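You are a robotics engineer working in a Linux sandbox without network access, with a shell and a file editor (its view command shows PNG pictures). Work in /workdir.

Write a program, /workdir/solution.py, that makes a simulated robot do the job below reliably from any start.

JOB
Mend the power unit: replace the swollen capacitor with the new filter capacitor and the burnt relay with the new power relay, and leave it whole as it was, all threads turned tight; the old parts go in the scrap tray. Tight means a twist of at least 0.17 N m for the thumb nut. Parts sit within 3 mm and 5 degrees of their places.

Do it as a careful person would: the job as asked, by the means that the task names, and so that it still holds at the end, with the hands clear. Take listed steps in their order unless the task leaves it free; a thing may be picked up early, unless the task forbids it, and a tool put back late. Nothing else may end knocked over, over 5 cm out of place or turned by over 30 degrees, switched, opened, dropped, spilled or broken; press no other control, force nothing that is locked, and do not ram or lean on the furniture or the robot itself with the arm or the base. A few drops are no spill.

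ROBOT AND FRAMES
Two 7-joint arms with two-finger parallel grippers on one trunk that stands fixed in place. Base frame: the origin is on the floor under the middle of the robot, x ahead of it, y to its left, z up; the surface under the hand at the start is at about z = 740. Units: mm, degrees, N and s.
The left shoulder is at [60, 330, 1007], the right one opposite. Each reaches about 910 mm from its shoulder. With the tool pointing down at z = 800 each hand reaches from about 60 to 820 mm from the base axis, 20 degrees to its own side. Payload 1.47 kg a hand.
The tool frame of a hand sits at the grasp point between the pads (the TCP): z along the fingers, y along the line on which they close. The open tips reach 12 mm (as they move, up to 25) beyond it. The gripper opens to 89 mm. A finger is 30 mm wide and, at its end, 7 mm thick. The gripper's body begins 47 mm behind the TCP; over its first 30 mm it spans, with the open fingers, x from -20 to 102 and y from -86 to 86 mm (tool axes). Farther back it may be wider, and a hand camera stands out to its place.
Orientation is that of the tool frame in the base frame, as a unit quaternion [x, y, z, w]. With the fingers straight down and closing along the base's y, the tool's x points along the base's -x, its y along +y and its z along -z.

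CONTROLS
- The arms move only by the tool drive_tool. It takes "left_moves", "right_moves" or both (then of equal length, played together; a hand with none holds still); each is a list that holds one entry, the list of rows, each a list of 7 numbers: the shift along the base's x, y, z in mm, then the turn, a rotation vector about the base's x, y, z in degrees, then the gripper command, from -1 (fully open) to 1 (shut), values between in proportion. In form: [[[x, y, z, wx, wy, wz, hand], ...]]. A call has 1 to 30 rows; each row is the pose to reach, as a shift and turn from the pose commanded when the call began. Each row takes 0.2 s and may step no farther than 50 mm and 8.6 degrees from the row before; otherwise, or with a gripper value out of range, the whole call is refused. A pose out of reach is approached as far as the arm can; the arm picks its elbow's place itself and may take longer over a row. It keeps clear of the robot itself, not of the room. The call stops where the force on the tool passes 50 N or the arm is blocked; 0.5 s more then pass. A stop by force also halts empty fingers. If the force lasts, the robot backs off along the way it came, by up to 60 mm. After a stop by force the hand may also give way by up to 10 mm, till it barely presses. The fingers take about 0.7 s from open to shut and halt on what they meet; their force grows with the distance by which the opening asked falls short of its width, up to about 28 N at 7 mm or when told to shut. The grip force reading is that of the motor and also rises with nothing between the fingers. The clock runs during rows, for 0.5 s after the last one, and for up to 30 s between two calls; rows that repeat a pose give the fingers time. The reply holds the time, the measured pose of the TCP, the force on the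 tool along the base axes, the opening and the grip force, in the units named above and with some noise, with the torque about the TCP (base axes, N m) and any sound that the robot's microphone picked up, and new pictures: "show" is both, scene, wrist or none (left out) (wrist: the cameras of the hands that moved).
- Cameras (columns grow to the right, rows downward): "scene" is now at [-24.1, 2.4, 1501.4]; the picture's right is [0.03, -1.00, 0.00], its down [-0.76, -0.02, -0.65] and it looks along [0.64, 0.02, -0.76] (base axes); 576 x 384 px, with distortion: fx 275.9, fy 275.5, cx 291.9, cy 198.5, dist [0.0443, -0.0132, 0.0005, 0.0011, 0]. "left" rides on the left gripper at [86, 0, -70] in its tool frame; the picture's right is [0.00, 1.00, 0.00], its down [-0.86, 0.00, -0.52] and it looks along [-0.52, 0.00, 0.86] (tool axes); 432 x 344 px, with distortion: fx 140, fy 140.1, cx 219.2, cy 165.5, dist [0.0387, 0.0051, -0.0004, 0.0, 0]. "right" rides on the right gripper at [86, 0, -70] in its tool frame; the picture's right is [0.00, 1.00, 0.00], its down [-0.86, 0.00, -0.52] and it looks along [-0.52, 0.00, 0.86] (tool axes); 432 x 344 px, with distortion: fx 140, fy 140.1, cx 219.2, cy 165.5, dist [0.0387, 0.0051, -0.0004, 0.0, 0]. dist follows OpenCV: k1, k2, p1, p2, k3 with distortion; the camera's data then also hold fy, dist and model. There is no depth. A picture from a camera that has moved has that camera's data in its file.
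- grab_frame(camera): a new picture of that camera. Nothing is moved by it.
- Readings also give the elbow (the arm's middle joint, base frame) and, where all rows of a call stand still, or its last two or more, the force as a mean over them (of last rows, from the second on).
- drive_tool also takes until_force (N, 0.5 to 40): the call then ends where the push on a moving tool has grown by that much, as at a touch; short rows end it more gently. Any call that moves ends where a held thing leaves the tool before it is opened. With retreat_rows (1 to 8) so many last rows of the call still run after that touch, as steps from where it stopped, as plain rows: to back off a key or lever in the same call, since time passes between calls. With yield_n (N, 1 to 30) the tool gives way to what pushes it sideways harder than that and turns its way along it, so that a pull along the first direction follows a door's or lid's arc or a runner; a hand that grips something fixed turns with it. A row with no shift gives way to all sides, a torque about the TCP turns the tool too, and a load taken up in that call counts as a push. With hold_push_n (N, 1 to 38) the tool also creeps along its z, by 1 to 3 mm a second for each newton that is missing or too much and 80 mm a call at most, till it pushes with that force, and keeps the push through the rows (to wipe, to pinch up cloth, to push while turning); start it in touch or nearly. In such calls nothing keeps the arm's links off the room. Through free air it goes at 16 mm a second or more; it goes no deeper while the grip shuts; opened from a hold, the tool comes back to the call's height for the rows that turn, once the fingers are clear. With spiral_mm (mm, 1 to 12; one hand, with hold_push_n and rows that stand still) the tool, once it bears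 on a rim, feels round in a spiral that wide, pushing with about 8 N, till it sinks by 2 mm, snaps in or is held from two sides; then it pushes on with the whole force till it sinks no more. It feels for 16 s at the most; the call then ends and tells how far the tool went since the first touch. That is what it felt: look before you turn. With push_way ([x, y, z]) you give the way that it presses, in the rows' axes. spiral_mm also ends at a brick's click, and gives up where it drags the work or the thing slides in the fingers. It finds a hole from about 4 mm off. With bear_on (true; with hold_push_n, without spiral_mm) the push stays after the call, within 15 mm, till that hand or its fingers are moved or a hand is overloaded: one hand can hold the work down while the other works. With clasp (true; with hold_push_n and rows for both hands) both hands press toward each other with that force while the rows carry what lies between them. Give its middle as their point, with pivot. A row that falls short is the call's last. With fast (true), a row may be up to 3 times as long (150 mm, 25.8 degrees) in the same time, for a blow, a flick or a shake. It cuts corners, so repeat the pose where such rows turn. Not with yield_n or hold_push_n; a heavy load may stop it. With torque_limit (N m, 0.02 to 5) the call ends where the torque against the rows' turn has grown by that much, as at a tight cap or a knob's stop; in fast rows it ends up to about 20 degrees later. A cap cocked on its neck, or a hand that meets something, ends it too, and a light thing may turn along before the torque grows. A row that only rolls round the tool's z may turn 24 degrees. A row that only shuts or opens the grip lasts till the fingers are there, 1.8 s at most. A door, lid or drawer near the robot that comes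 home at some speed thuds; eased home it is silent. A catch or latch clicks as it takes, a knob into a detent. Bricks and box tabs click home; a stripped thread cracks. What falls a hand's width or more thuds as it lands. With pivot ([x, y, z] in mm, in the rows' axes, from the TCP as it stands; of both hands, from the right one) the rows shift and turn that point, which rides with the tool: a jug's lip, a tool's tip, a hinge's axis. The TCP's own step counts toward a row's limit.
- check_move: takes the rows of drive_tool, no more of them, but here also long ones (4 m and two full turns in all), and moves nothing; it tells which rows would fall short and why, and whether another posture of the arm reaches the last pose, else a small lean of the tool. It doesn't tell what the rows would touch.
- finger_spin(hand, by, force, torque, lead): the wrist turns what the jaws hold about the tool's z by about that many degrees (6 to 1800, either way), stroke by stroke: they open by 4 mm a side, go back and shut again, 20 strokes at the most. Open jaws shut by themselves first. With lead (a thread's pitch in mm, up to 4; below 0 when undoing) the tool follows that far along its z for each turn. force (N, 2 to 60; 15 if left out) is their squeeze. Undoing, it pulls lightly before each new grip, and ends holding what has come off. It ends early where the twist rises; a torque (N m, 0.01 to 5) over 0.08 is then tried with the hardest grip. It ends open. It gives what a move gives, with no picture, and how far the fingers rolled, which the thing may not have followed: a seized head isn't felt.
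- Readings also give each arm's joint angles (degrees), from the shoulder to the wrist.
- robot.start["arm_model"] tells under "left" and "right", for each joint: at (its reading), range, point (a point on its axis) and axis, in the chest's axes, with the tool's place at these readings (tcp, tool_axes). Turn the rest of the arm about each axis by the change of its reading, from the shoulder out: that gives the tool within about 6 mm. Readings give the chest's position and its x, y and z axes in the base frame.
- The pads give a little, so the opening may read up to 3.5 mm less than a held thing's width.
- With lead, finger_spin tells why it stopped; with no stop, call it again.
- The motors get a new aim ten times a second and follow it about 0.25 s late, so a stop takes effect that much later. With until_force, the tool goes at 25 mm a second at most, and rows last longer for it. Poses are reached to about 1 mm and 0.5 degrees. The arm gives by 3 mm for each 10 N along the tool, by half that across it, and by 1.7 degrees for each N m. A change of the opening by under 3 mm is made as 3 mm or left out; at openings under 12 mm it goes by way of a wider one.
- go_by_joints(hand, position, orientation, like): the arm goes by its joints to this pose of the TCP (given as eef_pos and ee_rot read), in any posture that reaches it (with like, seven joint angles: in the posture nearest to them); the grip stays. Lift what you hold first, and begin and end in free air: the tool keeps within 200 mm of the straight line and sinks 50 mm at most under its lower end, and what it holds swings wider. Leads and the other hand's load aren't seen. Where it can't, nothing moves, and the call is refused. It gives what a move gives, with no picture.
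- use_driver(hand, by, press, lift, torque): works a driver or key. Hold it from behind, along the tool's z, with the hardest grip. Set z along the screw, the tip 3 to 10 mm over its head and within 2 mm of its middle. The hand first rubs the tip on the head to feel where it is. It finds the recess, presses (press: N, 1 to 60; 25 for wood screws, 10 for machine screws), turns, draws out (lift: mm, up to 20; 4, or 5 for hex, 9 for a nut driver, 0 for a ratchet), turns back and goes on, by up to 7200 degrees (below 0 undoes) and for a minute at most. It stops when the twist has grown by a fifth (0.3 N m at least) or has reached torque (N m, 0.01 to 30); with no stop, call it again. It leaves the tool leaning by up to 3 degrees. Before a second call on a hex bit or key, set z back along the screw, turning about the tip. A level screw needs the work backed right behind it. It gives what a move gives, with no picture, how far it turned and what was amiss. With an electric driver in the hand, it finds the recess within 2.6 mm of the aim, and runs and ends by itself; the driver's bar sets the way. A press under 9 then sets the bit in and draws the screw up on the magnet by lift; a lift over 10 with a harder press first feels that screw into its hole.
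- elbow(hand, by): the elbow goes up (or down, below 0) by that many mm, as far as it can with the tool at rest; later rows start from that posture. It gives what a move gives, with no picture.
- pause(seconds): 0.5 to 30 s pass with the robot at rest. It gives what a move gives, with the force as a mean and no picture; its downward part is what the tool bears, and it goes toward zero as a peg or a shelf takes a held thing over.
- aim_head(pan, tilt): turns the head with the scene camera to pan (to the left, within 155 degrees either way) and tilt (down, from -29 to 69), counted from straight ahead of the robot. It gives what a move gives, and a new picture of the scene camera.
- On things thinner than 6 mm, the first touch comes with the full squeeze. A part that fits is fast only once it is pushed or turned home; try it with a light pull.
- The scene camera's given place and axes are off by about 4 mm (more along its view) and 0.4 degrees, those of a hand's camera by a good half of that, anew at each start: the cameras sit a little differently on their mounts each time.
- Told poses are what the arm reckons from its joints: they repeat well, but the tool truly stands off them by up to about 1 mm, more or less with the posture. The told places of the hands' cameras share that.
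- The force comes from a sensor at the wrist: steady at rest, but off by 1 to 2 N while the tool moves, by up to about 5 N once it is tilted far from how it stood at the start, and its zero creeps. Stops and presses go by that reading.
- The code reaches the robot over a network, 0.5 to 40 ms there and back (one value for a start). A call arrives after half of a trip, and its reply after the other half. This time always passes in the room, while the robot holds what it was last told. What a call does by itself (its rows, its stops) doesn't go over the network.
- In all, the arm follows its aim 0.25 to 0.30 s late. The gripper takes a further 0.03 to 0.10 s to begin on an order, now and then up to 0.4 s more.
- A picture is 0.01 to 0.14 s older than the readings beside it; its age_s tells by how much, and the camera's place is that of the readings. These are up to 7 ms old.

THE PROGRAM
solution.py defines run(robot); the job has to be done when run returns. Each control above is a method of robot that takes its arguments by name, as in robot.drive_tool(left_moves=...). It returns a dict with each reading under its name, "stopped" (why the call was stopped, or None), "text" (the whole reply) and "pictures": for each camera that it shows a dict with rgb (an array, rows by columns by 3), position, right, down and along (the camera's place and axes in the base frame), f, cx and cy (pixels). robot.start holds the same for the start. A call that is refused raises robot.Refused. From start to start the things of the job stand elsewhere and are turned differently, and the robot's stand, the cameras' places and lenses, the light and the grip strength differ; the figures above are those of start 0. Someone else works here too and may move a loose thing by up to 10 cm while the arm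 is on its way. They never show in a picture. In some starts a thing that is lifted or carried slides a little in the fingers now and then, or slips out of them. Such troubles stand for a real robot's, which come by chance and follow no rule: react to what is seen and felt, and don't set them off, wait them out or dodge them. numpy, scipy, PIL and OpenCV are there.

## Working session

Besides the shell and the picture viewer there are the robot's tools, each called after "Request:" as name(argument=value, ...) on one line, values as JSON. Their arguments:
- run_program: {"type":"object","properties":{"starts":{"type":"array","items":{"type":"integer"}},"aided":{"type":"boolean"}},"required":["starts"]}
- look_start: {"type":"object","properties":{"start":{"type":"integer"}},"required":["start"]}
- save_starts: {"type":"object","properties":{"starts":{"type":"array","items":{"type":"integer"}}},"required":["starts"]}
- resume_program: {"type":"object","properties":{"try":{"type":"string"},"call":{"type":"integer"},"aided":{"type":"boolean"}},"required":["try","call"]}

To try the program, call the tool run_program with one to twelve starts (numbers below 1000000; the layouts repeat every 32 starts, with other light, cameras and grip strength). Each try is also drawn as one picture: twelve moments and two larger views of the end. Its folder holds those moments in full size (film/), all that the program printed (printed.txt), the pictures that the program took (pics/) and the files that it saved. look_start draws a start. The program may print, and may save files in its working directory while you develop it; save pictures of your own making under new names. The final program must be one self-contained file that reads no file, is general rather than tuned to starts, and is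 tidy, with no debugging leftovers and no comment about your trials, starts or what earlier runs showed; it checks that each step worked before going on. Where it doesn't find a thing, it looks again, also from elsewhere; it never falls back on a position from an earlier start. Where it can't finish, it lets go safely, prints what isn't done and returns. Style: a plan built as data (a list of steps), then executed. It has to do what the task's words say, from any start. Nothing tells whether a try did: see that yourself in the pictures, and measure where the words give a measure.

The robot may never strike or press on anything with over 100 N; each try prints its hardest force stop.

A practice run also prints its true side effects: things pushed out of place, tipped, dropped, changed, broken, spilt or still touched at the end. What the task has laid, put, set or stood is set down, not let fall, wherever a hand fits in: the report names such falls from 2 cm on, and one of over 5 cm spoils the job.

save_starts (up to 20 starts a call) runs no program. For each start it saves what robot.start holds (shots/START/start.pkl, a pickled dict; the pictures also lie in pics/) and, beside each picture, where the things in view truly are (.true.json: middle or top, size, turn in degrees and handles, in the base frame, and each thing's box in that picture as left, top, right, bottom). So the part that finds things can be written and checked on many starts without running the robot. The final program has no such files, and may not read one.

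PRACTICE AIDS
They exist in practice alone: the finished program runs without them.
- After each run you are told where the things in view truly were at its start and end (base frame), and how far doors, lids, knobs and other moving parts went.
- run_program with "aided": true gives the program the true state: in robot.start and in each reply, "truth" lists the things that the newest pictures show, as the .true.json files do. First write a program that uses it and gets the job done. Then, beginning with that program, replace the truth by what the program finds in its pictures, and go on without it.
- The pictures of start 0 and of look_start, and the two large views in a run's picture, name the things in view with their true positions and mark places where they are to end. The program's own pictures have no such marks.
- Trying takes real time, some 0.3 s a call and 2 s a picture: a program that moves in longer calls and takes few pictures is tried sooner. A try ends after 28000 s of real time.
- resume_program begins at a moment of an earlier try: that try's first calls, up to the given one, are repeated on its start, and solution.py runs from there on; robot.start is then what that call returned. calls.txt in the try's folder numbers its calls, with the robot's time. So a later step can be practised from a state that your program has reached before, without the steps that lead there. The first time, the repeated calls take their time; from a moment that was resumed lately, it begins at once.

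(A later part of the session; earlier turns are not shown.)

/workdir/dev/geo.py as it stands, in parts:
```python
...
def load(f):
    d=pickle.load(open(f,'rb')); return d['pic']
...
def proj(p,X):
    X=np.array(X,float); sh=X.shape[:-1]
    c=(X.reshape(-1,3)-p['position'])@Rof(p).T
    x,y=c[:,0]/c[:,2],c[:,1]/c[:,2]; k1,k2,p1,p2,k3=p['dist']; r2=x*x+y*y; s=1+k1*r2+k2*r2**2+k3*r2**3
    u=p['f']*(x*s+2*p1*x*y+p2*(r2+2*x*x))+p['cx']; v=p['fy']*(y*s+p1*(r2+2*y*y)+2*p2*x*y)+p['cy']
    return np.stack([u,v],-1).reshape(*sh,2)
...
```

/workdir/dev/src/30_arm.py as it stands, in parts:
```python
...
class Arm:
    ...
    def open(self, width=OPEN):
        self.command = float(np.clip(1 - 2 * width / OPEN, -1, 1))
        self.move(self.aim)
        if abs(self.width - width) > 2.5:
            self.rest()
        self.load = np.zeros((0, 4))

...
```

```bash
cd /workdir && cat dev/mont.py dev/geo.py && cat runs/011_start0/printed.txt | head -70 && ls runs/011_start0 shots/0 shots/0/pics
```

```text
import sys
from PIL import Image, ImageDraw
# usage: mont.py out scale cols [crop=l,t,r,b] files...
out,sc,cols=sys.argv[1],float(sys.argv[2]),int(sys.argv[3]); fs=sys.argv[4:]
crop=None; ims=[]
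for f in fs:
    if f.startswith('crop='):
        crop=tuple(map(int,f[5:].split(','))) if f[5:] else None; continue
    im=Image.open(f).convert('RGB')
    if crop: im=im.crop(crop)
    im=im.resize((int(im.width*sc),int(im.height*sc)),Image.BICUBIC)
    ImageDraw.Draw(im).text((3,3),'/'.join(f.split('/')[-2:])[-30:],fill=(255,255,0)); ims.append(im)
w=max(i.width for i in ims); h=max(i.height for i in ims)
W=Image.new('RGB',(w*cols,h*((len(ims)+cols-1)//cols)))
for i,im in enumerate(ims): W.paste(im,((i%cols)*w,(i//cols)*h))
W.save(out)
import numpy as np, cv2, pickle
def load(f):
    d=pickle.load(open(f,'rb')); return d['pic']
def Kof(p): return np.array([[p['f'],0,p['cx']],[0,p.get('fy',p['f']),p['cy']],[0,0,1.]])
def Rof(p): return np.array([p['right'],p['down'],p['along']],float)
def ray(p,uv):
    uv=np.array(uv,float).reshape(-1,1,2)
    n=cv2.undistortPoints(uv,Kof(p),np.array(p['dist'],float)).reshape(-1,2)
    return np.c_[n,np.ones(len(n))]@Rof(p)
def onz(p,uv,z):
    d=ray(p,uv); o=np.array(p['position']); return o+d*((z-o[2])/d[:,2:3])
def proj(p,X):
    X=np.array(X,float); sh=X.shape[:-1]
    c=(X.reshape(-1,3)-p['position'])@Rof(p).T
    x,y=c[:,0]/c[:,2],c[:,1]/c[:,2]; k1,k2,p1,p2,k3=p['dist']; r2=x*x+y*y; s=1+k1*r2+k2*r2**2+k3*r2**3
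    u=p['f']*(x*s+2*p1*x*y+p2*(r2+2*x*x))+p['cx']; v=p['fy']*(y*s+p1*(r2+2*y*y)+2*p2*x*y)+p['cy']
    return np.stack([u,v],-1).reshape(*sh,2)
def ortho(p,z,x0,x1,y0,y1,res):
    # rows: x from x1 (top) to x0; cols: y from y1 (left) to y0
    xs=np.arange(x1,x0,-res); ys=np.arange(y1,y0,-res)
    X=np.stack(np.broadcast_arrays(xs[:,None],ys[None,:],z),-1)
    uv=proj(p,X).astype('f4')
    return cv2.remap(p['rgb'],uv[...,0],uv[...,1],cv2.INTER_CUBIC)
def grid(im,x0,x1,y0,y1,res,step):
    im=im.copy()
    for x in np.arange(np.ceil(x0/step)*step,x1,step):
        r=int(round((x1-x)/res)); cv2.line(im,(0,r),(8,r),(255,255,0),1); cv2.putText(im,f'{x:.0f}',(10,r+4),0,0.35,(255,255,0))
        for y in np.arange(np.ceil(y0/step)*step,y1,step): cv2.circle(im,(int(round((y1-y)/res)),r),1,(0,255,0),-1)
    for y in np.arange(np.ceil(y0/step)*step,y1,step):
        c=int(round((y1-y)/res)); cv2.putText(im,f'{y:.0f}',(c-10,12),0,0.35,(255,255,0))
    return im
1.3 right [  50.   -33.8  -27.4  130.1  -14.9   80.9 -150.9] [-0.7  0.2  0.3  0.1  0.4 -0.2 -0.5]
2.6 left [  11.6   -4.6    4.2  100.5   -2.5   84.4 -164.1] [ 0.6  0.2 -0.5 -0.2  0.   0.2 -0.1]
3.6 left [  -2.    13.    14.9   84.4   -3.3   83.2 -167.2] [-0.5  0.3  0.6 -0.3 -0.2  0.2  0. ]
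5.6 left [   4.4   22.8   -0.1   86.     3.4   72.4 -159.7] [-1.2  0.1  1.6 -0.2 -0.5  0.3  0.3]
6.9 left [  14.2   32.9  -19.4   87.8   11.7   61.5 -153. ] [ 0.9  0.2 -1.1  0.   0.6  0.1 -0.4]
feel 0.0
w 30.0
{'name': 'filter capacitor', 'centre': [683.0, 350.0, 865.0], 'size': [30.0, 30.0, 44.0], 'yaw': -43.0, 'tilt': 90, 'foot_top_z': [850.0, 880.0]}
18.7 left [ 17.5  22.   -9.8 101.2  19.8  61.6 -43.8] [ 1.3  0.  -1.4  0.1  0.4 -0.  -0.3]
21.6 left [ 21.9  11.3  -1.4 114.7  28.6  61.7  65. ] [ 2.5  0.1 -2.5 -0.   0.6  0.1 -0.4]
24.2 right [  55.6  -18.   -34.9  134.8  -22.9   43.2 -128. ] [-1.8  0.5  1.6  0.   0.8 -0.1 -0.4]
25.7 right [  61.1   -3.   -41.6  139.4  -30.1    5.9 -106.4] [-3.8  0.1  4.1 -0.1  2.4  0.4 -2.2]
27.2 right [ 70.8  11.4 -52.7 144.4 -40.  -31.3 -82.4] [-1.5 -0.8  2.1  0.3  1.3  0.9 -1.5]
28.6 right [ 77.7  24.8 -61.2 149.4 -49.9 -67.7 -59.9] [-2.1 -2.7  2.8  0.6  0.2  2.3 -2.3]
feel 0.0 [-0.4 -0.2  0.1] [-0.2 -0.6 -0.8] [-0.1 -0.7 -0.3]
w 30.0 [-0.3  0.   0. ] [-0.2 -0.6 -1.1]
[-0.2  0.1 -0.1] [-0.2 -0.6 -0.7]
{'name': 'filter capacitor', 'centre': [475.0, 60.0, 899.0], 'size': [30.0, 30.0, 44.0], 'yaw': 61.0, 'tilt': 65, 'foot_top_z': [876.0, 922.0]} [462.7  39.8 910.6]
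37.0 left [  1.3  -6.3   9.4 113.7  29.3  74.9  89.2] [ 1.5 -0.2 -1.4  0.3 -0.1 -0.3 -0.1]
38.2 left [-20.1 -21.3  24.  117.2  32.   80.9 112.8] [ 0.4 -0.2 -0.3  0.3 -0.1 -0.3  0.1]
39.4 left [-39.5 -35.6  37.1 120.4  34.   86.7 136.7] [ 1.3  0.5 -0.7  0.1 -0.8 -0.5  0.7]
40.6 left [-59.9 -50.3  51.  124.1  36.6  92.4 160.5] [ 1.2  0.9 -0.3  0.3 -0.9 -0.8  1.1]
42.3 right [ 60.2  27.5 -42.6 134.6 -32.4 -35.1 -79.2] [-0.7 -0.4  0.8  0.   0.4  0.3 -0.4]
43.7 right [ 48.5  21.3 -35.2 129.5 -25.   -3.2 -99.6] [ 0.   0.  -0.3 -0.1 -2.3  0.1  2. ]
45.0 right [  40.2   13.   -18.9  126.2  -12.6   24.8 -125. ] [ 0.5  0.1 -0.5 -0.1 -0.2  0.2  0.2]
46.2 right [  38.4    4.4   -9.2  123.5    0.9   51.9 -151.4] [ 7.5 -0.2 -7.6  0.4  0.7 -0.4 -0.6]
{'name': 'filter capacitor', 'centre': [470.0, -100.0, 873.0], 'size': [30.0, 30.0, 44.0], 'yaw': 91.0, 'tilt': 1, 'foot_top_z': [851.0, 895.0]} [469.1 -99.8 899.9]
47.4 right [  17.6   10.6    8.4  120.5   -6.    51.1 -150.8] [-0.8  0.   0.7  0.1 -0.  -0.1  0. ]
48.5 right [  -1.4   16.8   24.5  117.1  -13.    50.6 -149.9] [ 0.2  0.1 -0.  -0.2 -0.2  0.   0.3]
49.7 right [ -21.2   22.9   41.1  114.1  -19.7   50.1 -149.6] [ 0.4 -0.  -0.3 -0.1 -0.   0.2  0. ]
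drive_tool {} stopped in row 14 (right hand): the force on the tool changed by as much as was asked; the commanded pose now lies on the row's line, as far along as the tool got
56.4 right [  -3.8    0.4   24.8  117.9  -14.7   64.4 -152.4] [-5.1 -0.1  5.   0.2  0.2 -0.2 -0.3]
57.6 right [  26.   -16.7   -4.   123.8  -15.1   72.9 -151.3] [ 0.1  0.  -0.1 -0.1 -0.   0.1 -0. ]
58.8 right [  49.9  -34.   -27.1  130.3  -15.1   80.8 -150.7] [-0.7 -0.   0.6  0.3  0.1 -0.3 -0.2]
62.4 left [-42.1 -34.2  38.9 124.5  27.5  79.2  84.9] [ 2.5  1.3 -1.4  0.  -1.8 -0.7  1.3]
64.6 left [-27.3 -20.5  27.8 125.1  21.3  67.3   7.3] [ 2.2  0.4 -1.9  0.2 -0.6 -0.3  0.6]
66.9 left [ -5.9  -8.5  11.7 126.2  11.1  58.2 -70.5] [-1.4 -0.1  1.3 -0.1  0.2  0.1 -0.1]
69.1 left [  17.4    3.8   -6.1  127.4    0.6   49.  -148.1] [-0.9  0.2  0.9 -0.1  0.   0.1 -0. ]
feel 0.0
w 26.0
{'name': 'power relay', 'centre': [520.0, 246.0, 863.0], 'size': [26.0, 26.0, 38.0], 'yaw': -11.0, 'tilt': 90, 'foot_top_z': [850.0, 876.0]}
80.9 left [ 21.2   7.3  -5.3 121.1  14.7  55.6 -41.6] [ 3.9 -0.  -4.   0.1  0.6  0.2 -0.5]
83.7 left [ 22.2  11.   -1.7 114.5  28.3  62.1  65.4] [ 3.3  0.  -3.5 -0.1  0.5  0.3 -0.4]
85.8 right [  68.7  -36.7  -43.1  137.6  -10.5   51.7 -149.1] [-0.3  0.2  0.2  0.   0.2  0.  -0.3]
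87.1 right [  88.2  -40.1  -59.6  144.9   -7.3   22.8 -146.4] [ 0.1 -0.2 -0.   0.  -0.8  0.3  0.5]
88.4 right [ 107.   -42.9  -75.3  152.1   -0.7   -6.3 -146.2] [-0.2  0.   0.5 -0.1  1.5  0.3 -1.1]
89.7 right [ 126.4  -44.   -93.3  159.5   -1.6  -35.6 -139.3] [ 0.1  1.9 -1.3  0.  -3.7  0.1  3.9]
feel 0.0 [-0.5 -0.3  0.2] [-0.3 -0.7 -0.8] [ 0.  -0.4 -0. ]
w 26.0 [-0.3  0.2  0.2] [-0.1 -1.1 -1.1]
[-0.3 -0.1  0.1] [-0.1 -0.8 -0.8]
{'name': 'power relay', 'centre': [475.0, 60.0, 900.0], 'size': [26.0, 26.0, 38.0], 'yaw': 60.0, 'tilt': 65, 'foot_top_z': [880.0, 920.0]} [462.4  37.3 912.4]
98.3 left [  1.2  -6.4   9.6 113.4  29.   75.2  90.1] [ 1.1 -0.2 -1.   0.2 -0.2 -0.2  0.4]
99.5 left [-20.5 -21.5  24.2 117.1  32.2  81.2 112.8] [-0.2 -0.3  0.   0.4  0.3 -0.1 -0.1]
100.7 left [-39.3 -35.5  37.  120.3  33.9  86.8 137.1] [ 1.4  0.7 -0.7  0.  -0.8 -0.5  0.9]
101.9 left [-59.9 -50.   51.  124.   36.6  92.3 160.5] [ 1.2  1.2 -0.3  0.2 -0.9 -0.9  1.1]
103.1 right [ 122.2  -37.2  -84.4  143.8    1.9  -20.4 -144.9] [-0.1 -0.2  0.4 -0.2  1.6  0.5 -1.5]
104.3 right [  99.7  -26.9  -64.6  138.6   -2.1   -2.4 -143.6] [ 0.5 -0.3 -0.8 -0.2 -2.3  0.2  1.6]
105.5 right [  76.5  -16.3  -43.2  133.6    0.2   15.5 -147.1] [ 0.4 -0.1 -0.5  0.1  0.  -0.2 -0. ]
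106.7 right [  52.    -5.8  -20.7  128.3    0.    34.  -149. ] [-1.   0.   0.9 -0.  -0.1 -0.  -0.1]
107.9 right [  30.9    4.6   -1.6  123.     0.2   52.5 -150.8] [ 1.   0.  -1.  -0.1  0.1  0.2 -0. ]
{'name': 'power relay', 'centre': [470.0, -100.0, 871.0], 'size': [26.0, 26.0, 38.0], 'yaw': 90.0, 'tilt': 0, 'foot_top_z': [851.0, 890.0]} [469.4 -99.8 899.8]
109.7 right [  34.1   14.7    1.2  119.    -0.3   46.5 -144.5] [-2.1  0.1  2.1 -0.  -0.6  0.1  0.5]
drive_tool {} stopped in row 14 (right hand): the force on the tool changed by as much as was asked; the commanded pose now lies on the row's line, as far along as the tool got
117.2 right [  29.7   -4.6    1.2  120.7   -4.4   62.7 -147.2] [-8.7 -0.1  8.3  0.   1.1 -0.2 -0.9]
118.3 right [  43.8  -19.4  -16.8  125.7  -10.2   71.7 -148.4] [-0.8 -0.1  0.6  0.3  0.2 -0.3 -0.1]
119.3 right [  49.8  -34.1  -27.1  130.3  -14.9   80.7 -150.7] [-0.9 -0.1  0.6  0.3  0.4 -0.4 -0.3]
runs/011_start0:
c0.pkl
c0.png
c1.pkl
c1.png
c2.pkl
c2.png
c3.pkl
c3.png
c4.pkl
c4.png
c5.pkl
c5.png
c6.pkl
c6.png
c7.pkl
c7.png
c8.pkl
c8.png
c9.pkl
c9.png
ca.pkl
ca.png
calls.txt
film
film.png
pics
printed.txt
r0.pkl
r0.png
r1.pkl
r1.png
r2.pkl
r2.png
r3.pkl
r3.png
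r4.pkl
r4.png
r5.pkl
r5.png
r6.pkl
r6.png
r7.pkl
r7.png
r8.pkl
r8.png
r9.pkl
r9.png
ra.pkl
ra.png
solution.py
survey.pkl
survey.png

shots/0:
pics
start.pkl

shots/0/pics:
000_left.json
000_left.png
000_left.true.json
000_right.json
000_right.png
000_right.true.json
000_scene.json
000_scene.png
000_scene.true.json
```

```bash
cd /workdir && python3 dev/mont.py v/m.png 1 4 runs/011_start0/survey.png runs/011_start0/c{0,1,2,3,4,5,6,7,8,9,a}.png
```

```text
(no output)
```

View /workdir/v/m.png

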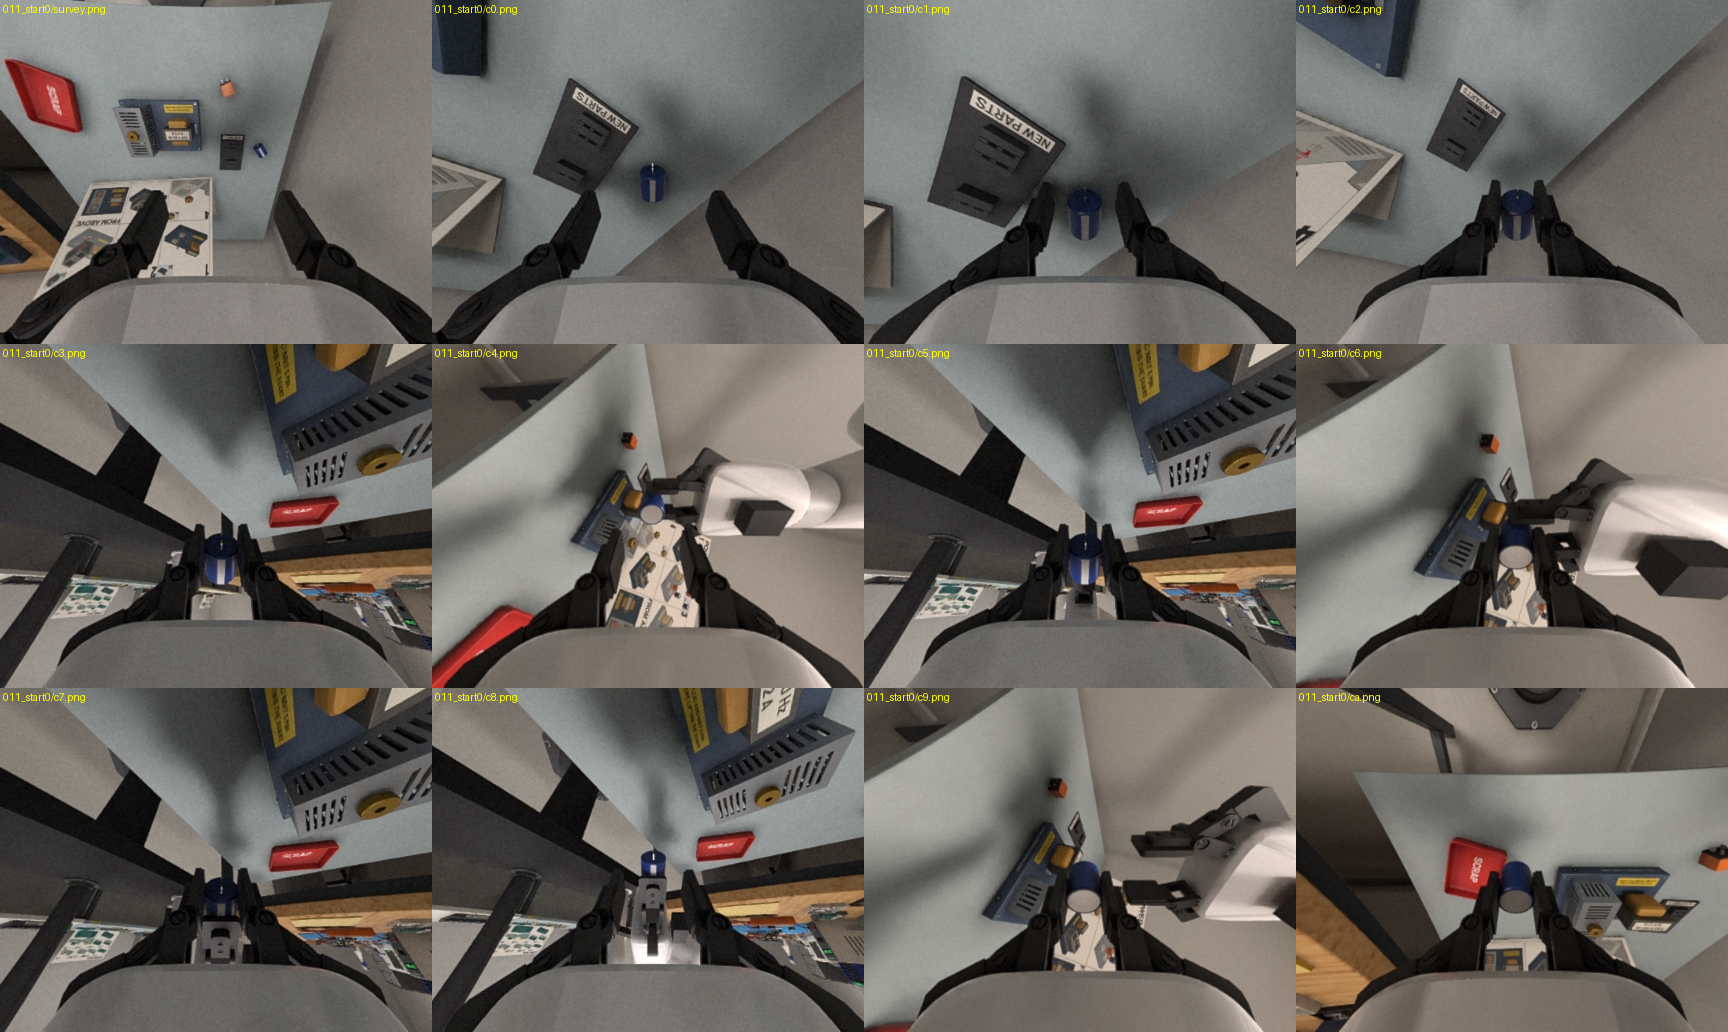

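```bash
cd /workdir && python3 dev/mont.py v/m.png 4.2 4 crop=172,145,272,245 runs/011_start0/c{0,1,2,3,4,8,9,a}.png runs/011_start0/r{0,1,2,3,4,8,9,a}.png
```

```text
(no output)
```

View /workdir/v/m.png

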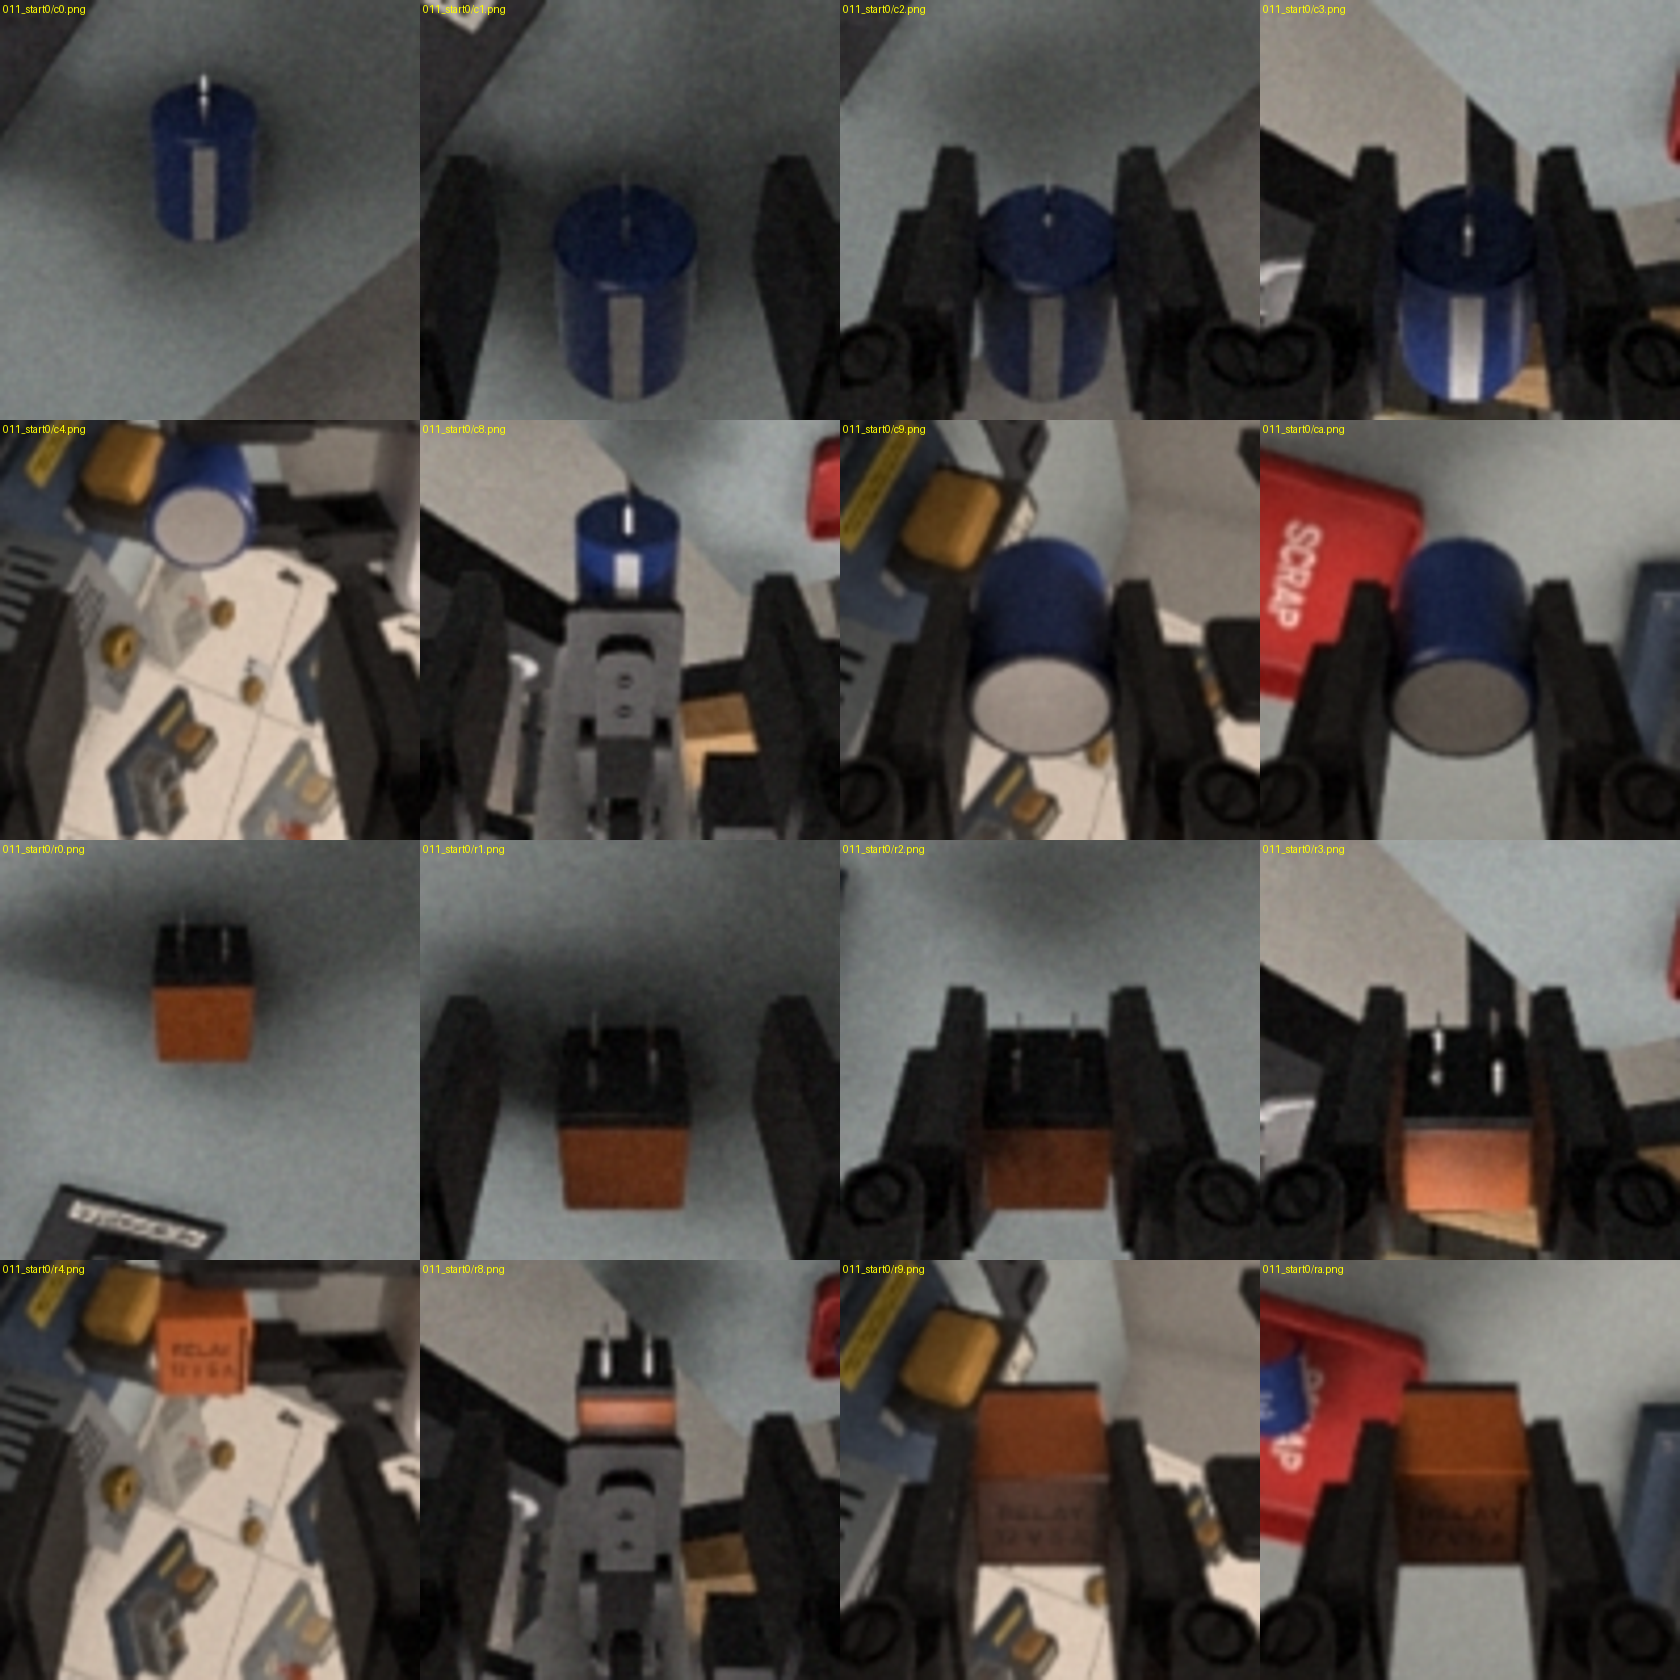

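```bash
cd /workdir && python3 dev/mont.py v/m.png 1 4 $(for s in 1 5 9 15 20 27; do echo shots/$s/pics/000_left.png shots/$s/pics/000_right.png; done) && python3 -c "
import json;d=json.load(open('shots/15/pics/000_left.true.json'));print(json.dumps(d)[:2500])"
```

```text
{"time_s": 0.0, "things": [{"name": "vented guard", "centre": [665.0, 32.0, 795.0], "size": [56.0, 116.0, 56.0], "yaw": -90.0, "tilt": 0, "foot_top_z": [767.0, 823.0], "box": [144, 179, 174, 215]}, {"name": "filter capacitor", "centre": [537.0, 242.0, 755.0], "size": [30.0, 30.0, 44.0], "yaw": 115.0, "tilt": 90, "foot_top_z": [740.0, 770.0], "box": [212, 154, 226, 165]}, {"name": "power relay", "centre": [746.0, 214.0, 755.0], "size": [26.0, 26.0, 38.0], "yaw": -50.0, "tilt": 90, "foot_top_z": [740.0, 771.0], "box": [207, 198, 218, 209]}, {"name": "thumb nut", "centre": [665.0, 32.0, 829.0], "size": [22.0, 22.0, 13.0], "yaw": -90.0, "tilt": 0, "foot_top_z": [823.0, 836.0]}, {"name": "psu scrap", "top": [675.0, -131.0, 744.0], "size": [124.0, 94.0], "yaw": -32.0}, {"name": "scrap tray", "centre": [675.0, -131.0, 751.0], "size": [130.0, 100.0, 22.0], "yaw": -32.0, "tilt": 0, "foot_top_z": [740.0, 762.0], "box": [102, 173, 140, 208]}, {"name": "microfibre cloth", "centre": [623.0, -512.0, 853.0], "corners": [[716.0, -422.0, 853.0], [530.0, -415.0, 853.0], [524.0, -600.0, 853.0], [710.0, -607.0, 853.0]], "top_z": 855.0, "own_corners": [[530.0, -415.0, 853.0], [524.0, -600.0, 853.0], [710.0, -607.0, 853.0], [716.0, -422.0, 853.0]], "lies_open": 1.0, "box": [-20, 205, 6, 228]}]}
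```

View /workdir/v/m.png

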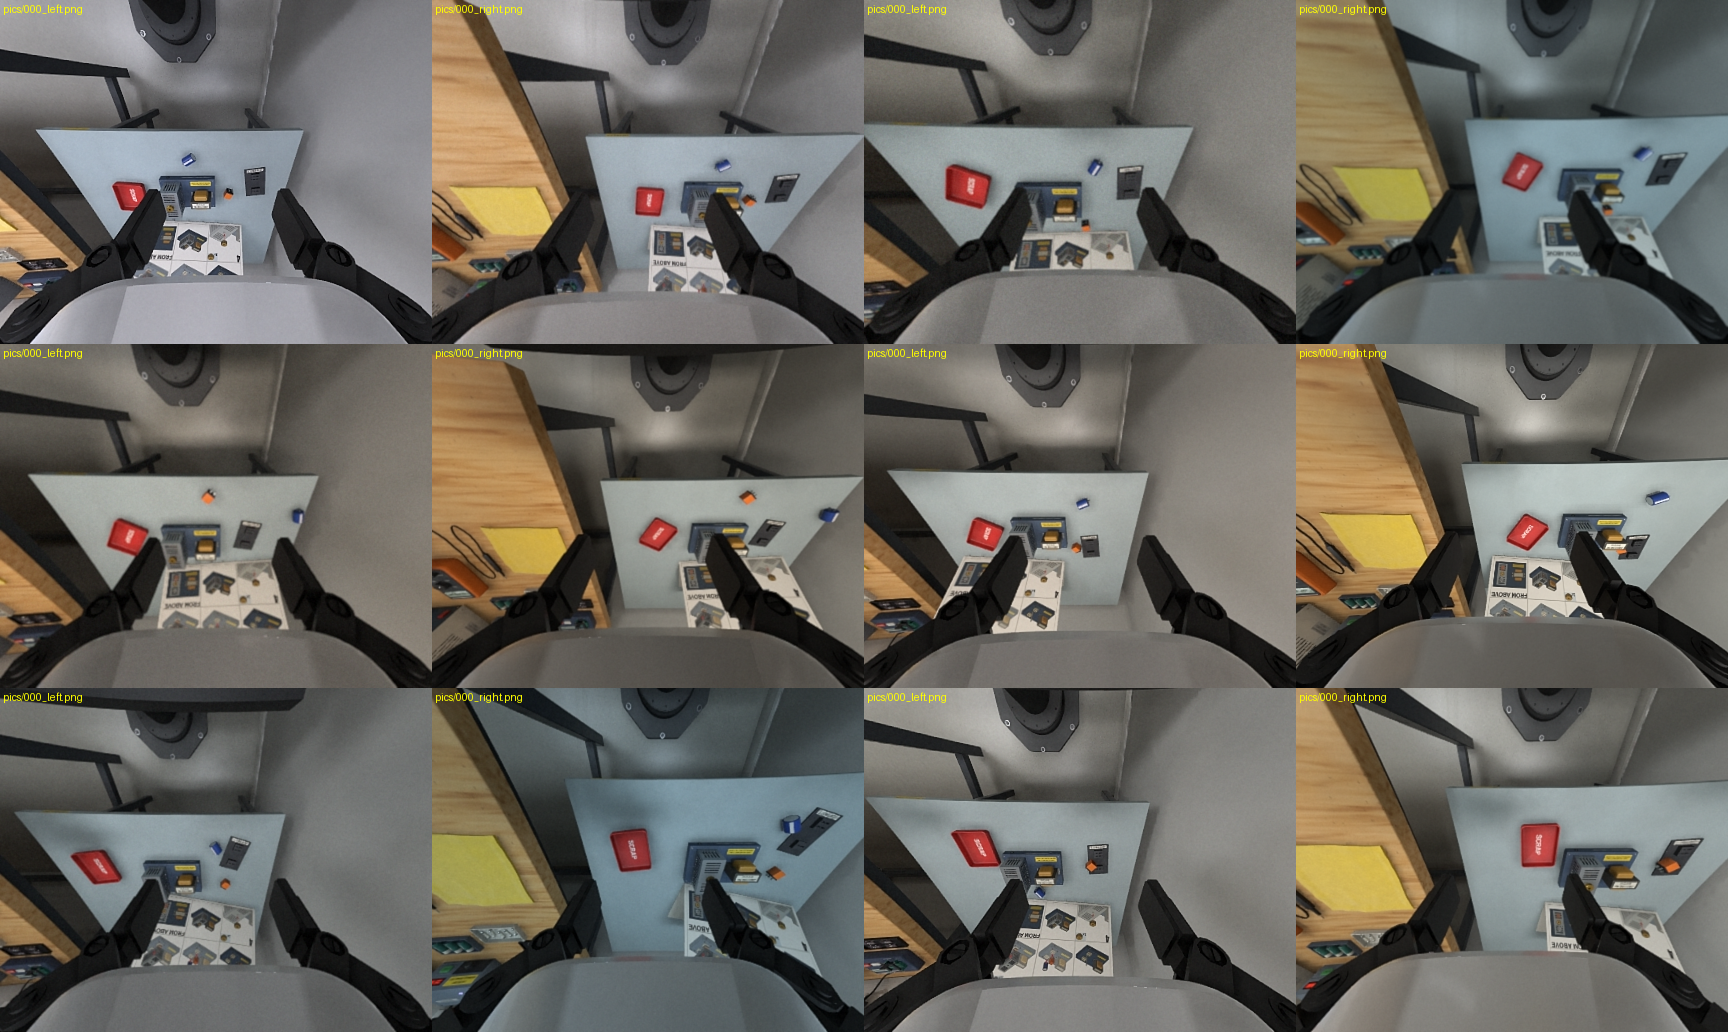

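```bash
cd /workdir && cat > dev/avg.py <<'E'
import numpy as np, cv2, pickle
P=[pickle.load(open(f'shots/{s}/start.pkl','rb')) for s in range(32)]
ims=[p['pictures'][c]['rgb'].astype('f4') for p in P for c in ('left','right')]
print([ (p['left_width'],p['right_width']) for p in P[:4]])
m=np.median(ims,0)
g=np.clip((m/255)**0.5*255,0,255).astype('u1')
c=g[170:344,40:400]
c=cv2.resize(c,None,fx=5,fy=5,interpolation=cv2.INTER_CUBIC)
for u in range(40,400,20): cv2.putText(c,str(u),((u-40)*5-10,12),0,0.4,(255,255,0)); cv2.line(c,((u-40)*5+2,14),((u-40)*5+2,22),(255,255,0))
for v in range(180,344,10): cv2.putText(c,str(v),(0,(v-170)*5+6),0,0.4,(255,255,0)); cv2.line(c,(28,(v-170)*5+2),(36,(v-170)*5+2),(255,255,0))
cv2.imwrite('v/m.png',c[...,::-1])
print({k:v for k,v in P[0]['pictures']['left'].items() if k!='rgb'})
print(P[0]['arm_model']['left']['range'],P[0]['arm_model']['right']['range'])
E
python3 dev/avg.py
```

```text
[(88.7, 88.7), (88.8, 88.8), (88.9, 88.9), (88.9, 88.9)]
{'position': array([ 320.3,  222.9, 1170.4]), 'right': array([6.0e-04, 1.0e+00, 1.4e-03]), 'down': array([ 0.856 , -0.0012,  0.5168]), 'along': array([ 0.5168,  0.0009, -0.856 ]), 'f': 140.0, 'cx': 219.2, 'cy': 165.5, 'fy': 140.1, 'dist': array([ 0.0387,  0.0051, -0.0004,  0.    ,  0.    ]), 'model': 'radial', 'age_s': 0.029}
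[[-175.0, 175.0], [-116.0, 118.0], [-175.0, 175.0], [-3.0, 181.0], [-175.0, 175.0], [-95.0, 178.0], [-175.0, 175.0]] [[-175.0, 175.0], [-116.0, 118.0], [-175.0, 175.0], [-3.0, 181.0], [-175.0, 175.0], [-95.0, 178.0], [-175.0, 175.0]]
```

View /workdir/v/m.png

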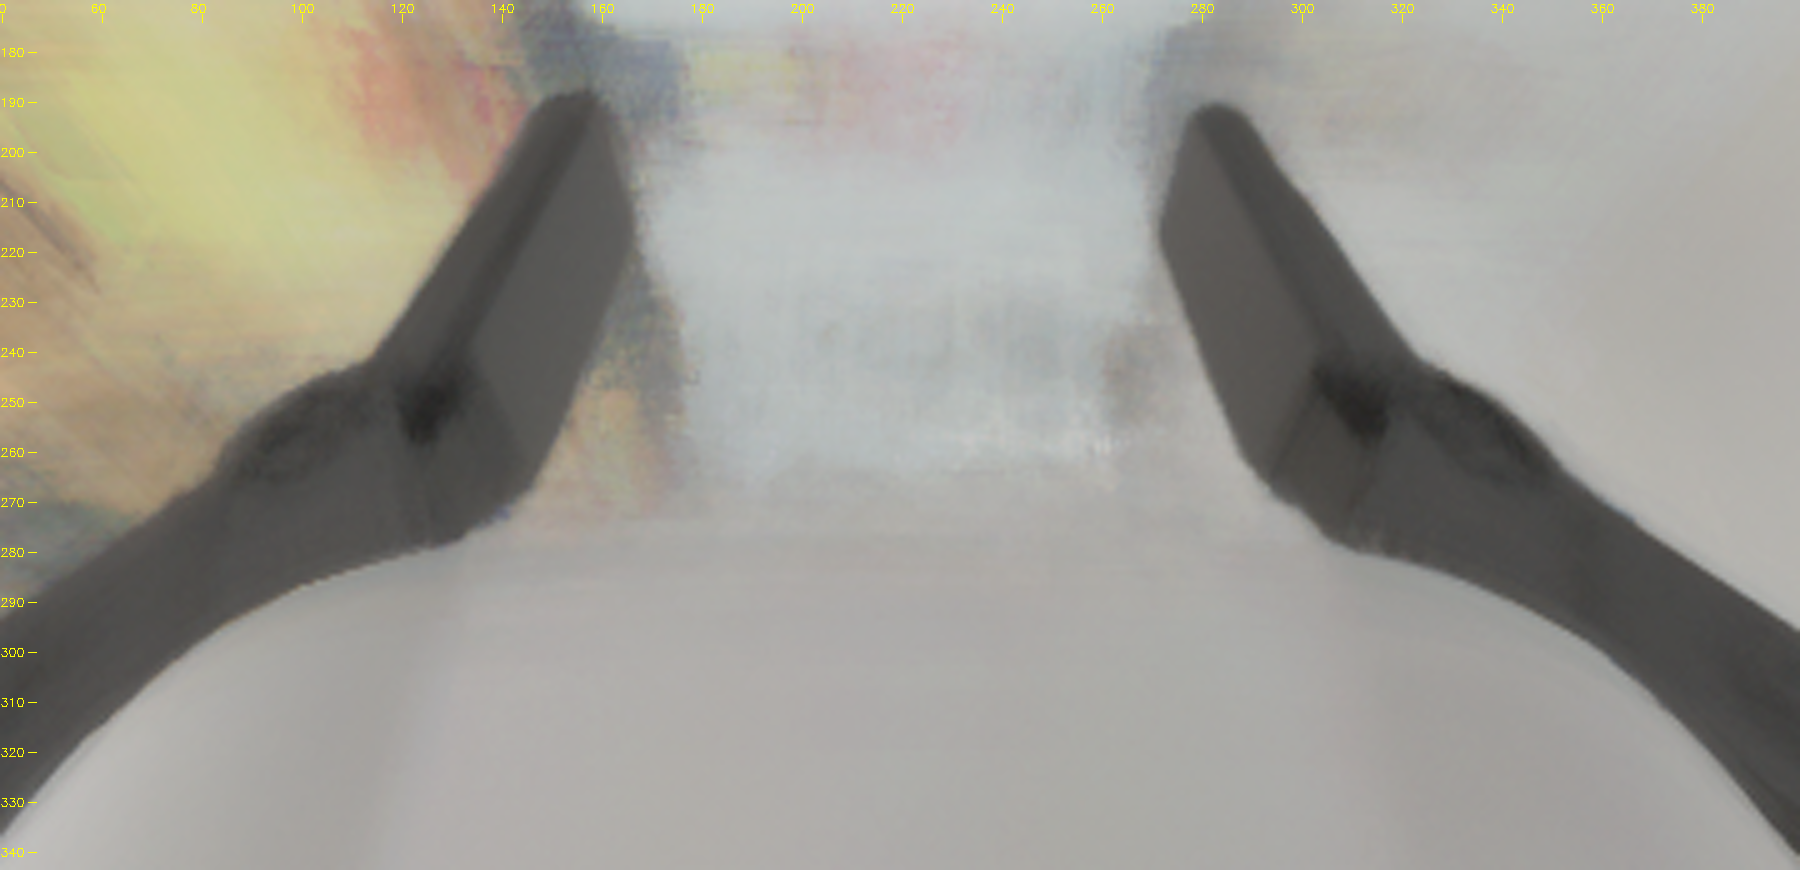

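```bash
cd /workdir && cat > dev/t1.py <<'E'
import sys; sys.path.insert(0,'dev')
import numpy as np, cv2, pickle, json, glob
from geo import *
np.set_printoptions(precision=2,suppress=True,linewidth=200)
def ch(c): return np.array([c[0]/c[1],c[2]/c[1],c[1]])
for n in ['survey','c0','c1','c2','c3','c8','r0','r3','c4','c6','ca','ra']:
    p=load(f'runs/011_start0/{n}.pkl'); print(n,ch(np.median(p['rgb'][310:340,170:270].reshape(-1,3),0)), ch(np.median(p['rgb'][20:60,200:240].reshape(-1,3),0)),p['rgb'].mean())
R=[]
for s in range(32):
    st=pickle.load(open(f'shots/{s}/start.pkl','rb'))
    T={t['name']:t for c in('left','right','scene') for t in json.load(open(f'shots/{s}/pics/000_{c}.true.json'))['things']}
    g=np.array(T['vented guard']['centre'])
    for c in('left','right'):
        p=st['pictures'][c]
        X=np.stack(np.meshgrid(np.arange(-210,-90,5),np.arange(-300,300,10),[0]),-1).reshape(-1,3)+[g[0],g[1]+48,740]
        uv=proj(p,X).round().astype(int); uv=uv[(uv[:,0]<432)&(uv[:,0]>0)]
        t=np.median(p['rgb'][uv[:,1],uv[:,0]],0); b=np.mean(p['rgb'][310:340,170:270].reshape(-1,3),0)
        R.append(np.r_[ch(t),ch(b),ch(t/b)])
R=np.array(R); print(R.mean(0)); print(R.std(0)); print(R.min(0)); print(R.max(0))
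E
python3 dev/t1.py
```

```text
survey [  1.05   0.98 131.  ] [  0.98   0.99 153.  ] 110.39015396210164
c0 [  1.02   0.98 131.  ] [  0.97   0.99 143.  ] 97.49674983850129
c1 [  1.02   0.98 131.  ] [  0.97   0.99 148.  ] 103.97081359460235
c2 [  1.04   0.98 133.  ] [  0.97   0.99 148.  ] 106.91182394846396
c3 [  1.02   0.97 100.  ] [ 0.97  0.98 66.  ] 82.17953497344243
c8 [  1.02   0.97 116.  ] [ 0.98  0.98 66.  ] 89.60576370944588
r0 [  1.04   0.98 124.  ] [  0.97   0.99 137.  ] 100.25642630275624
r3 [  1.02   0.97 106.  ] [ 0.97  0.97 71.  ] 87.31474079457364
c4 [  1.09   0.94 117.  ] [  1.07   0.93 137.  ] 118.6660745047373
c6 [  1.08   0.94 109.  ] [  1.06   0.92 135.5 ] 117.45882231553259
ca [  1.09   0.93 114.  ] [  1.09   0.91 126.  ] 95.85849124318116
ra [  1.09   0.93 114.  ] [  1.08   0.91 125.  ] 96.68587379773184
[  0.94   1.   162.73   1.02   0.97 116.57   0.92   1.03   1.43]
[ 0.04  0.04 14.41  0.05  0.04 18.65  0.01  0.02  0.25]
[  0.82   0.93 130.     0.91   0.87  81.14   0.88   0.99   1.01]
[  1.08   1.1  196.     1.15   1.08 171.71   0.95   1.08   2.13]
```

```bash
cd /workdir && ls runs/00[3-9]*/*.pkl runs/010*/*.pkl | tr '\n' ' '; python3 - <<'E'
import pickle,glob,numpy as np
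for f in sorted(glob.glob('runs/00[3-9]*/*.pkl')+glob.glob('runs/010*/*.pkl')):
    d=pickle.load(open(f,'rb')); p=d['pic']
    print(f[5:],np.round(p['position']),np.round(p['along'],1),list(d.keys()) if 'a0' in f else '')
E
```

```text
runs/003_start0/a1.pkl runs/003_start0/a2.pkl runs/003_start0/a3.pkl runs/003_start0/a4.pkl runs/003_start0/a_scene.pkl runs/003_start0/b1.pkl runs/003_start0/b2.pkl runs/003_start0/b3.pkl runs/003_start0/c1.pkl runs/003_start0/c2.pkl runs/003_start0/c3.pkl runs/003_start0/d1.pkl runs/004_start0/fing22.pkl runs/004_start0/fing30.pkl runs/004_start0/fing36.pkl runs/004_start0/fing45.pkl runs/004_start0/fing60.pkl runs/004_start0/fing89.pkl runs/004_start0/fingNone.pkl runs/004_start0/nut0.pkl runs/004_start0/nut1.pkl runs/004_start0/room0.pkl runs/004_start0/room1.pkl runs/004_start0/room2.pkl runs/005_start0/g0.pkl runs/005_start0/g1.pkl runs/005_start0/nut2.pkl runs/005_start0/nut3.pkl runs/005_start0/o0.pkl runs/005_start0/o1.pkl runs/005_start0/stud.pkl runs/006_start0/p0.pkl runs/006_start0/p1.pkl runs/006_start0/p2.pkl runs/006_start0/p3.pkl runs/006_start0/p4.pkl runs/006_start0/s0.pkl runs/006_start0/s1.pkl runs/006_start0/s2.pkl runs/007_start0/x.pkl runs/008_start0/x.pkl runs/009_start0/x.pkl runs/010_start0/x.pkl 003_start0/a1.pkl [ 530.   60. 1020.] [ 0.5  0.  -0.9] 
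003_start0/a2.pkl [530.  32. 951.] [ 0.5  0.  -0.9] 
003_start0/a3.pkl [633.  60. 948.] [ 0.8  0.  -0.6] 
003_start0/a4.pkl [615. -76. 941.] [ 0.   0.5 -0.9] 
003_start0/a_scene.pkl [ -18.    7. 1512.] [ 0.7  0.1 -0.7] 
003_start0/b1.pkl [435. 246. 870.] [ 0.5 -0.  -0.9] 
003_start0/b2.pkl [438. 274. 870.] [ 0.5 -0.2 -0.9] 
003_start0/b3.pkl [478. 173. 870.] [ 0.3  0.5 -0.9] 
003_start0/c1.pkl [547. 256. 891.] [ 0.4  0.3 -0.8] 
003_start0/c2.pkl [549. 293. 890.] [ 0.5  0.1 -0.8] 
003_start0/c3.pkl [640. 274. 870.] [ 0.3  0.4 -0.9] 
003_start0/d1.pkl [614. 270. 890.] [ 0.5  0.  -0.9] 
004_start0/fing22.pkl [384. -61. 842.] [ 0.5  0.  -0.9] 
004_start0/fing30.pkl [384. -61. 842.] [ 0.5  0.  -0.9] 
004_start0/fing36.pkl [383. -61. 841.] [ 0.5  0.  -0.9] 
004_start0/fing45.pkl [384. -62. 842.] [ 0.5  0.  -0.9] 
004_start0/fing60.pkl [383. -62. 842.] [ 0.5  0.  -0.9] 
004_start0/fing89.pkl [384. -61. 845.] [ 0.5  0.  -0.9] 
004_start0/fingNone.pkl [383. -61. 842.] [ 0.5  0.  -0.9] 
004_start0/nut0.pkl [529.  30. 918.] [ 0.5  0.  -0.9] 
004_start0/nut1.pkl [529.  15. 921.] [ 0.5  0.1 -0.9] 
004_start0/room0.pkl [ -35.   47. 1508.] [ 0.6  0.4 -0.7] 
004_start0/room1.pkl [ -31.  -41. 1508.] [ 0.6 -0.4 -0.7] 
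004_start0/room2.pkl [ -76.   73. 1501.] [ 0.2  0.6 -0.8] 
005_start0/g0.pkl [528.  30. 892.] [ 0.5  0.  -0.9] 
005_start0/g1.pkl [529.  30. 970.] [ 0.5  0.  -0.9] 
005_start0/nut2.pkl [539. -15. 927.] [ 0.5  0.3 -0.8] 
005_start0/nut3.pkl [539. -15. 955.] [ 0.5  0.3 -0.8] 
005_start0/o0.pkl [529.  30. 950.] [ 0.5  0.  -0.9] 
005_start0/o1.pkl [568. -50. 936.] [ 0.3  0.4 -0.9] 
005_start0/stud.pkl [529.  29. 950.] [ 0.5  0.  -0.9] 
006_start0/p0.pkl [560.  31. 949.] [ 0.5  0.  -0.9] 
006_start0/p1.pkl [ 341.  221. 1127.] [ 0.6 -0.2 -0.7] 
006_start0/p2.pkl [ 493. -191.  950.] [ 0.5  0.  -0.9] 
006_start0/p3.pkl [498.  31. 950.] [ 0.5  0.  -0.9] 
006_start0/p4.pkl [ 443. -171.  950.] [ 0.5 -0.  -0.9] 
006_start0/s0.pkl [534.  19. 905.] [ 0.5 -0.  -0.9] 
006_start0/s1.pkl [594.  19. 906.] [ 0.5  0.  -0.9] 
006_start0/s2.pkl [615.  19. 837.] [ 0.8 -0.  -0.6] 
007_start0/x.pkl [492.  32. 879.] [ 0.6  0.  -0.8] 
008_start0/x.pkl [498.  30. 887.] [ 0.5  0.  -0.9] 
009_start0/x.pkl [498.  31. 950.] [ 0.5 -0.  -0.9] 
010_start0/x.pkl [645. 108. 919.] [-0.2 -0.5 -0.9] 
```

```bash
cd /workdir && python3 dev/mont.py v/m.png 2 3 crop=100,40,380,290 runs/003_start0/a1.png runs/003_start0/a2.png runs/003_start0/a4.png runs/005_start0/o0.png runs/005_start0/stud.png runs/006_start0/s0.png runs/006_start0/p3.png runs/005_start0/g1.png runs/006_start0/p4.png
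```

```text
(no output)
```

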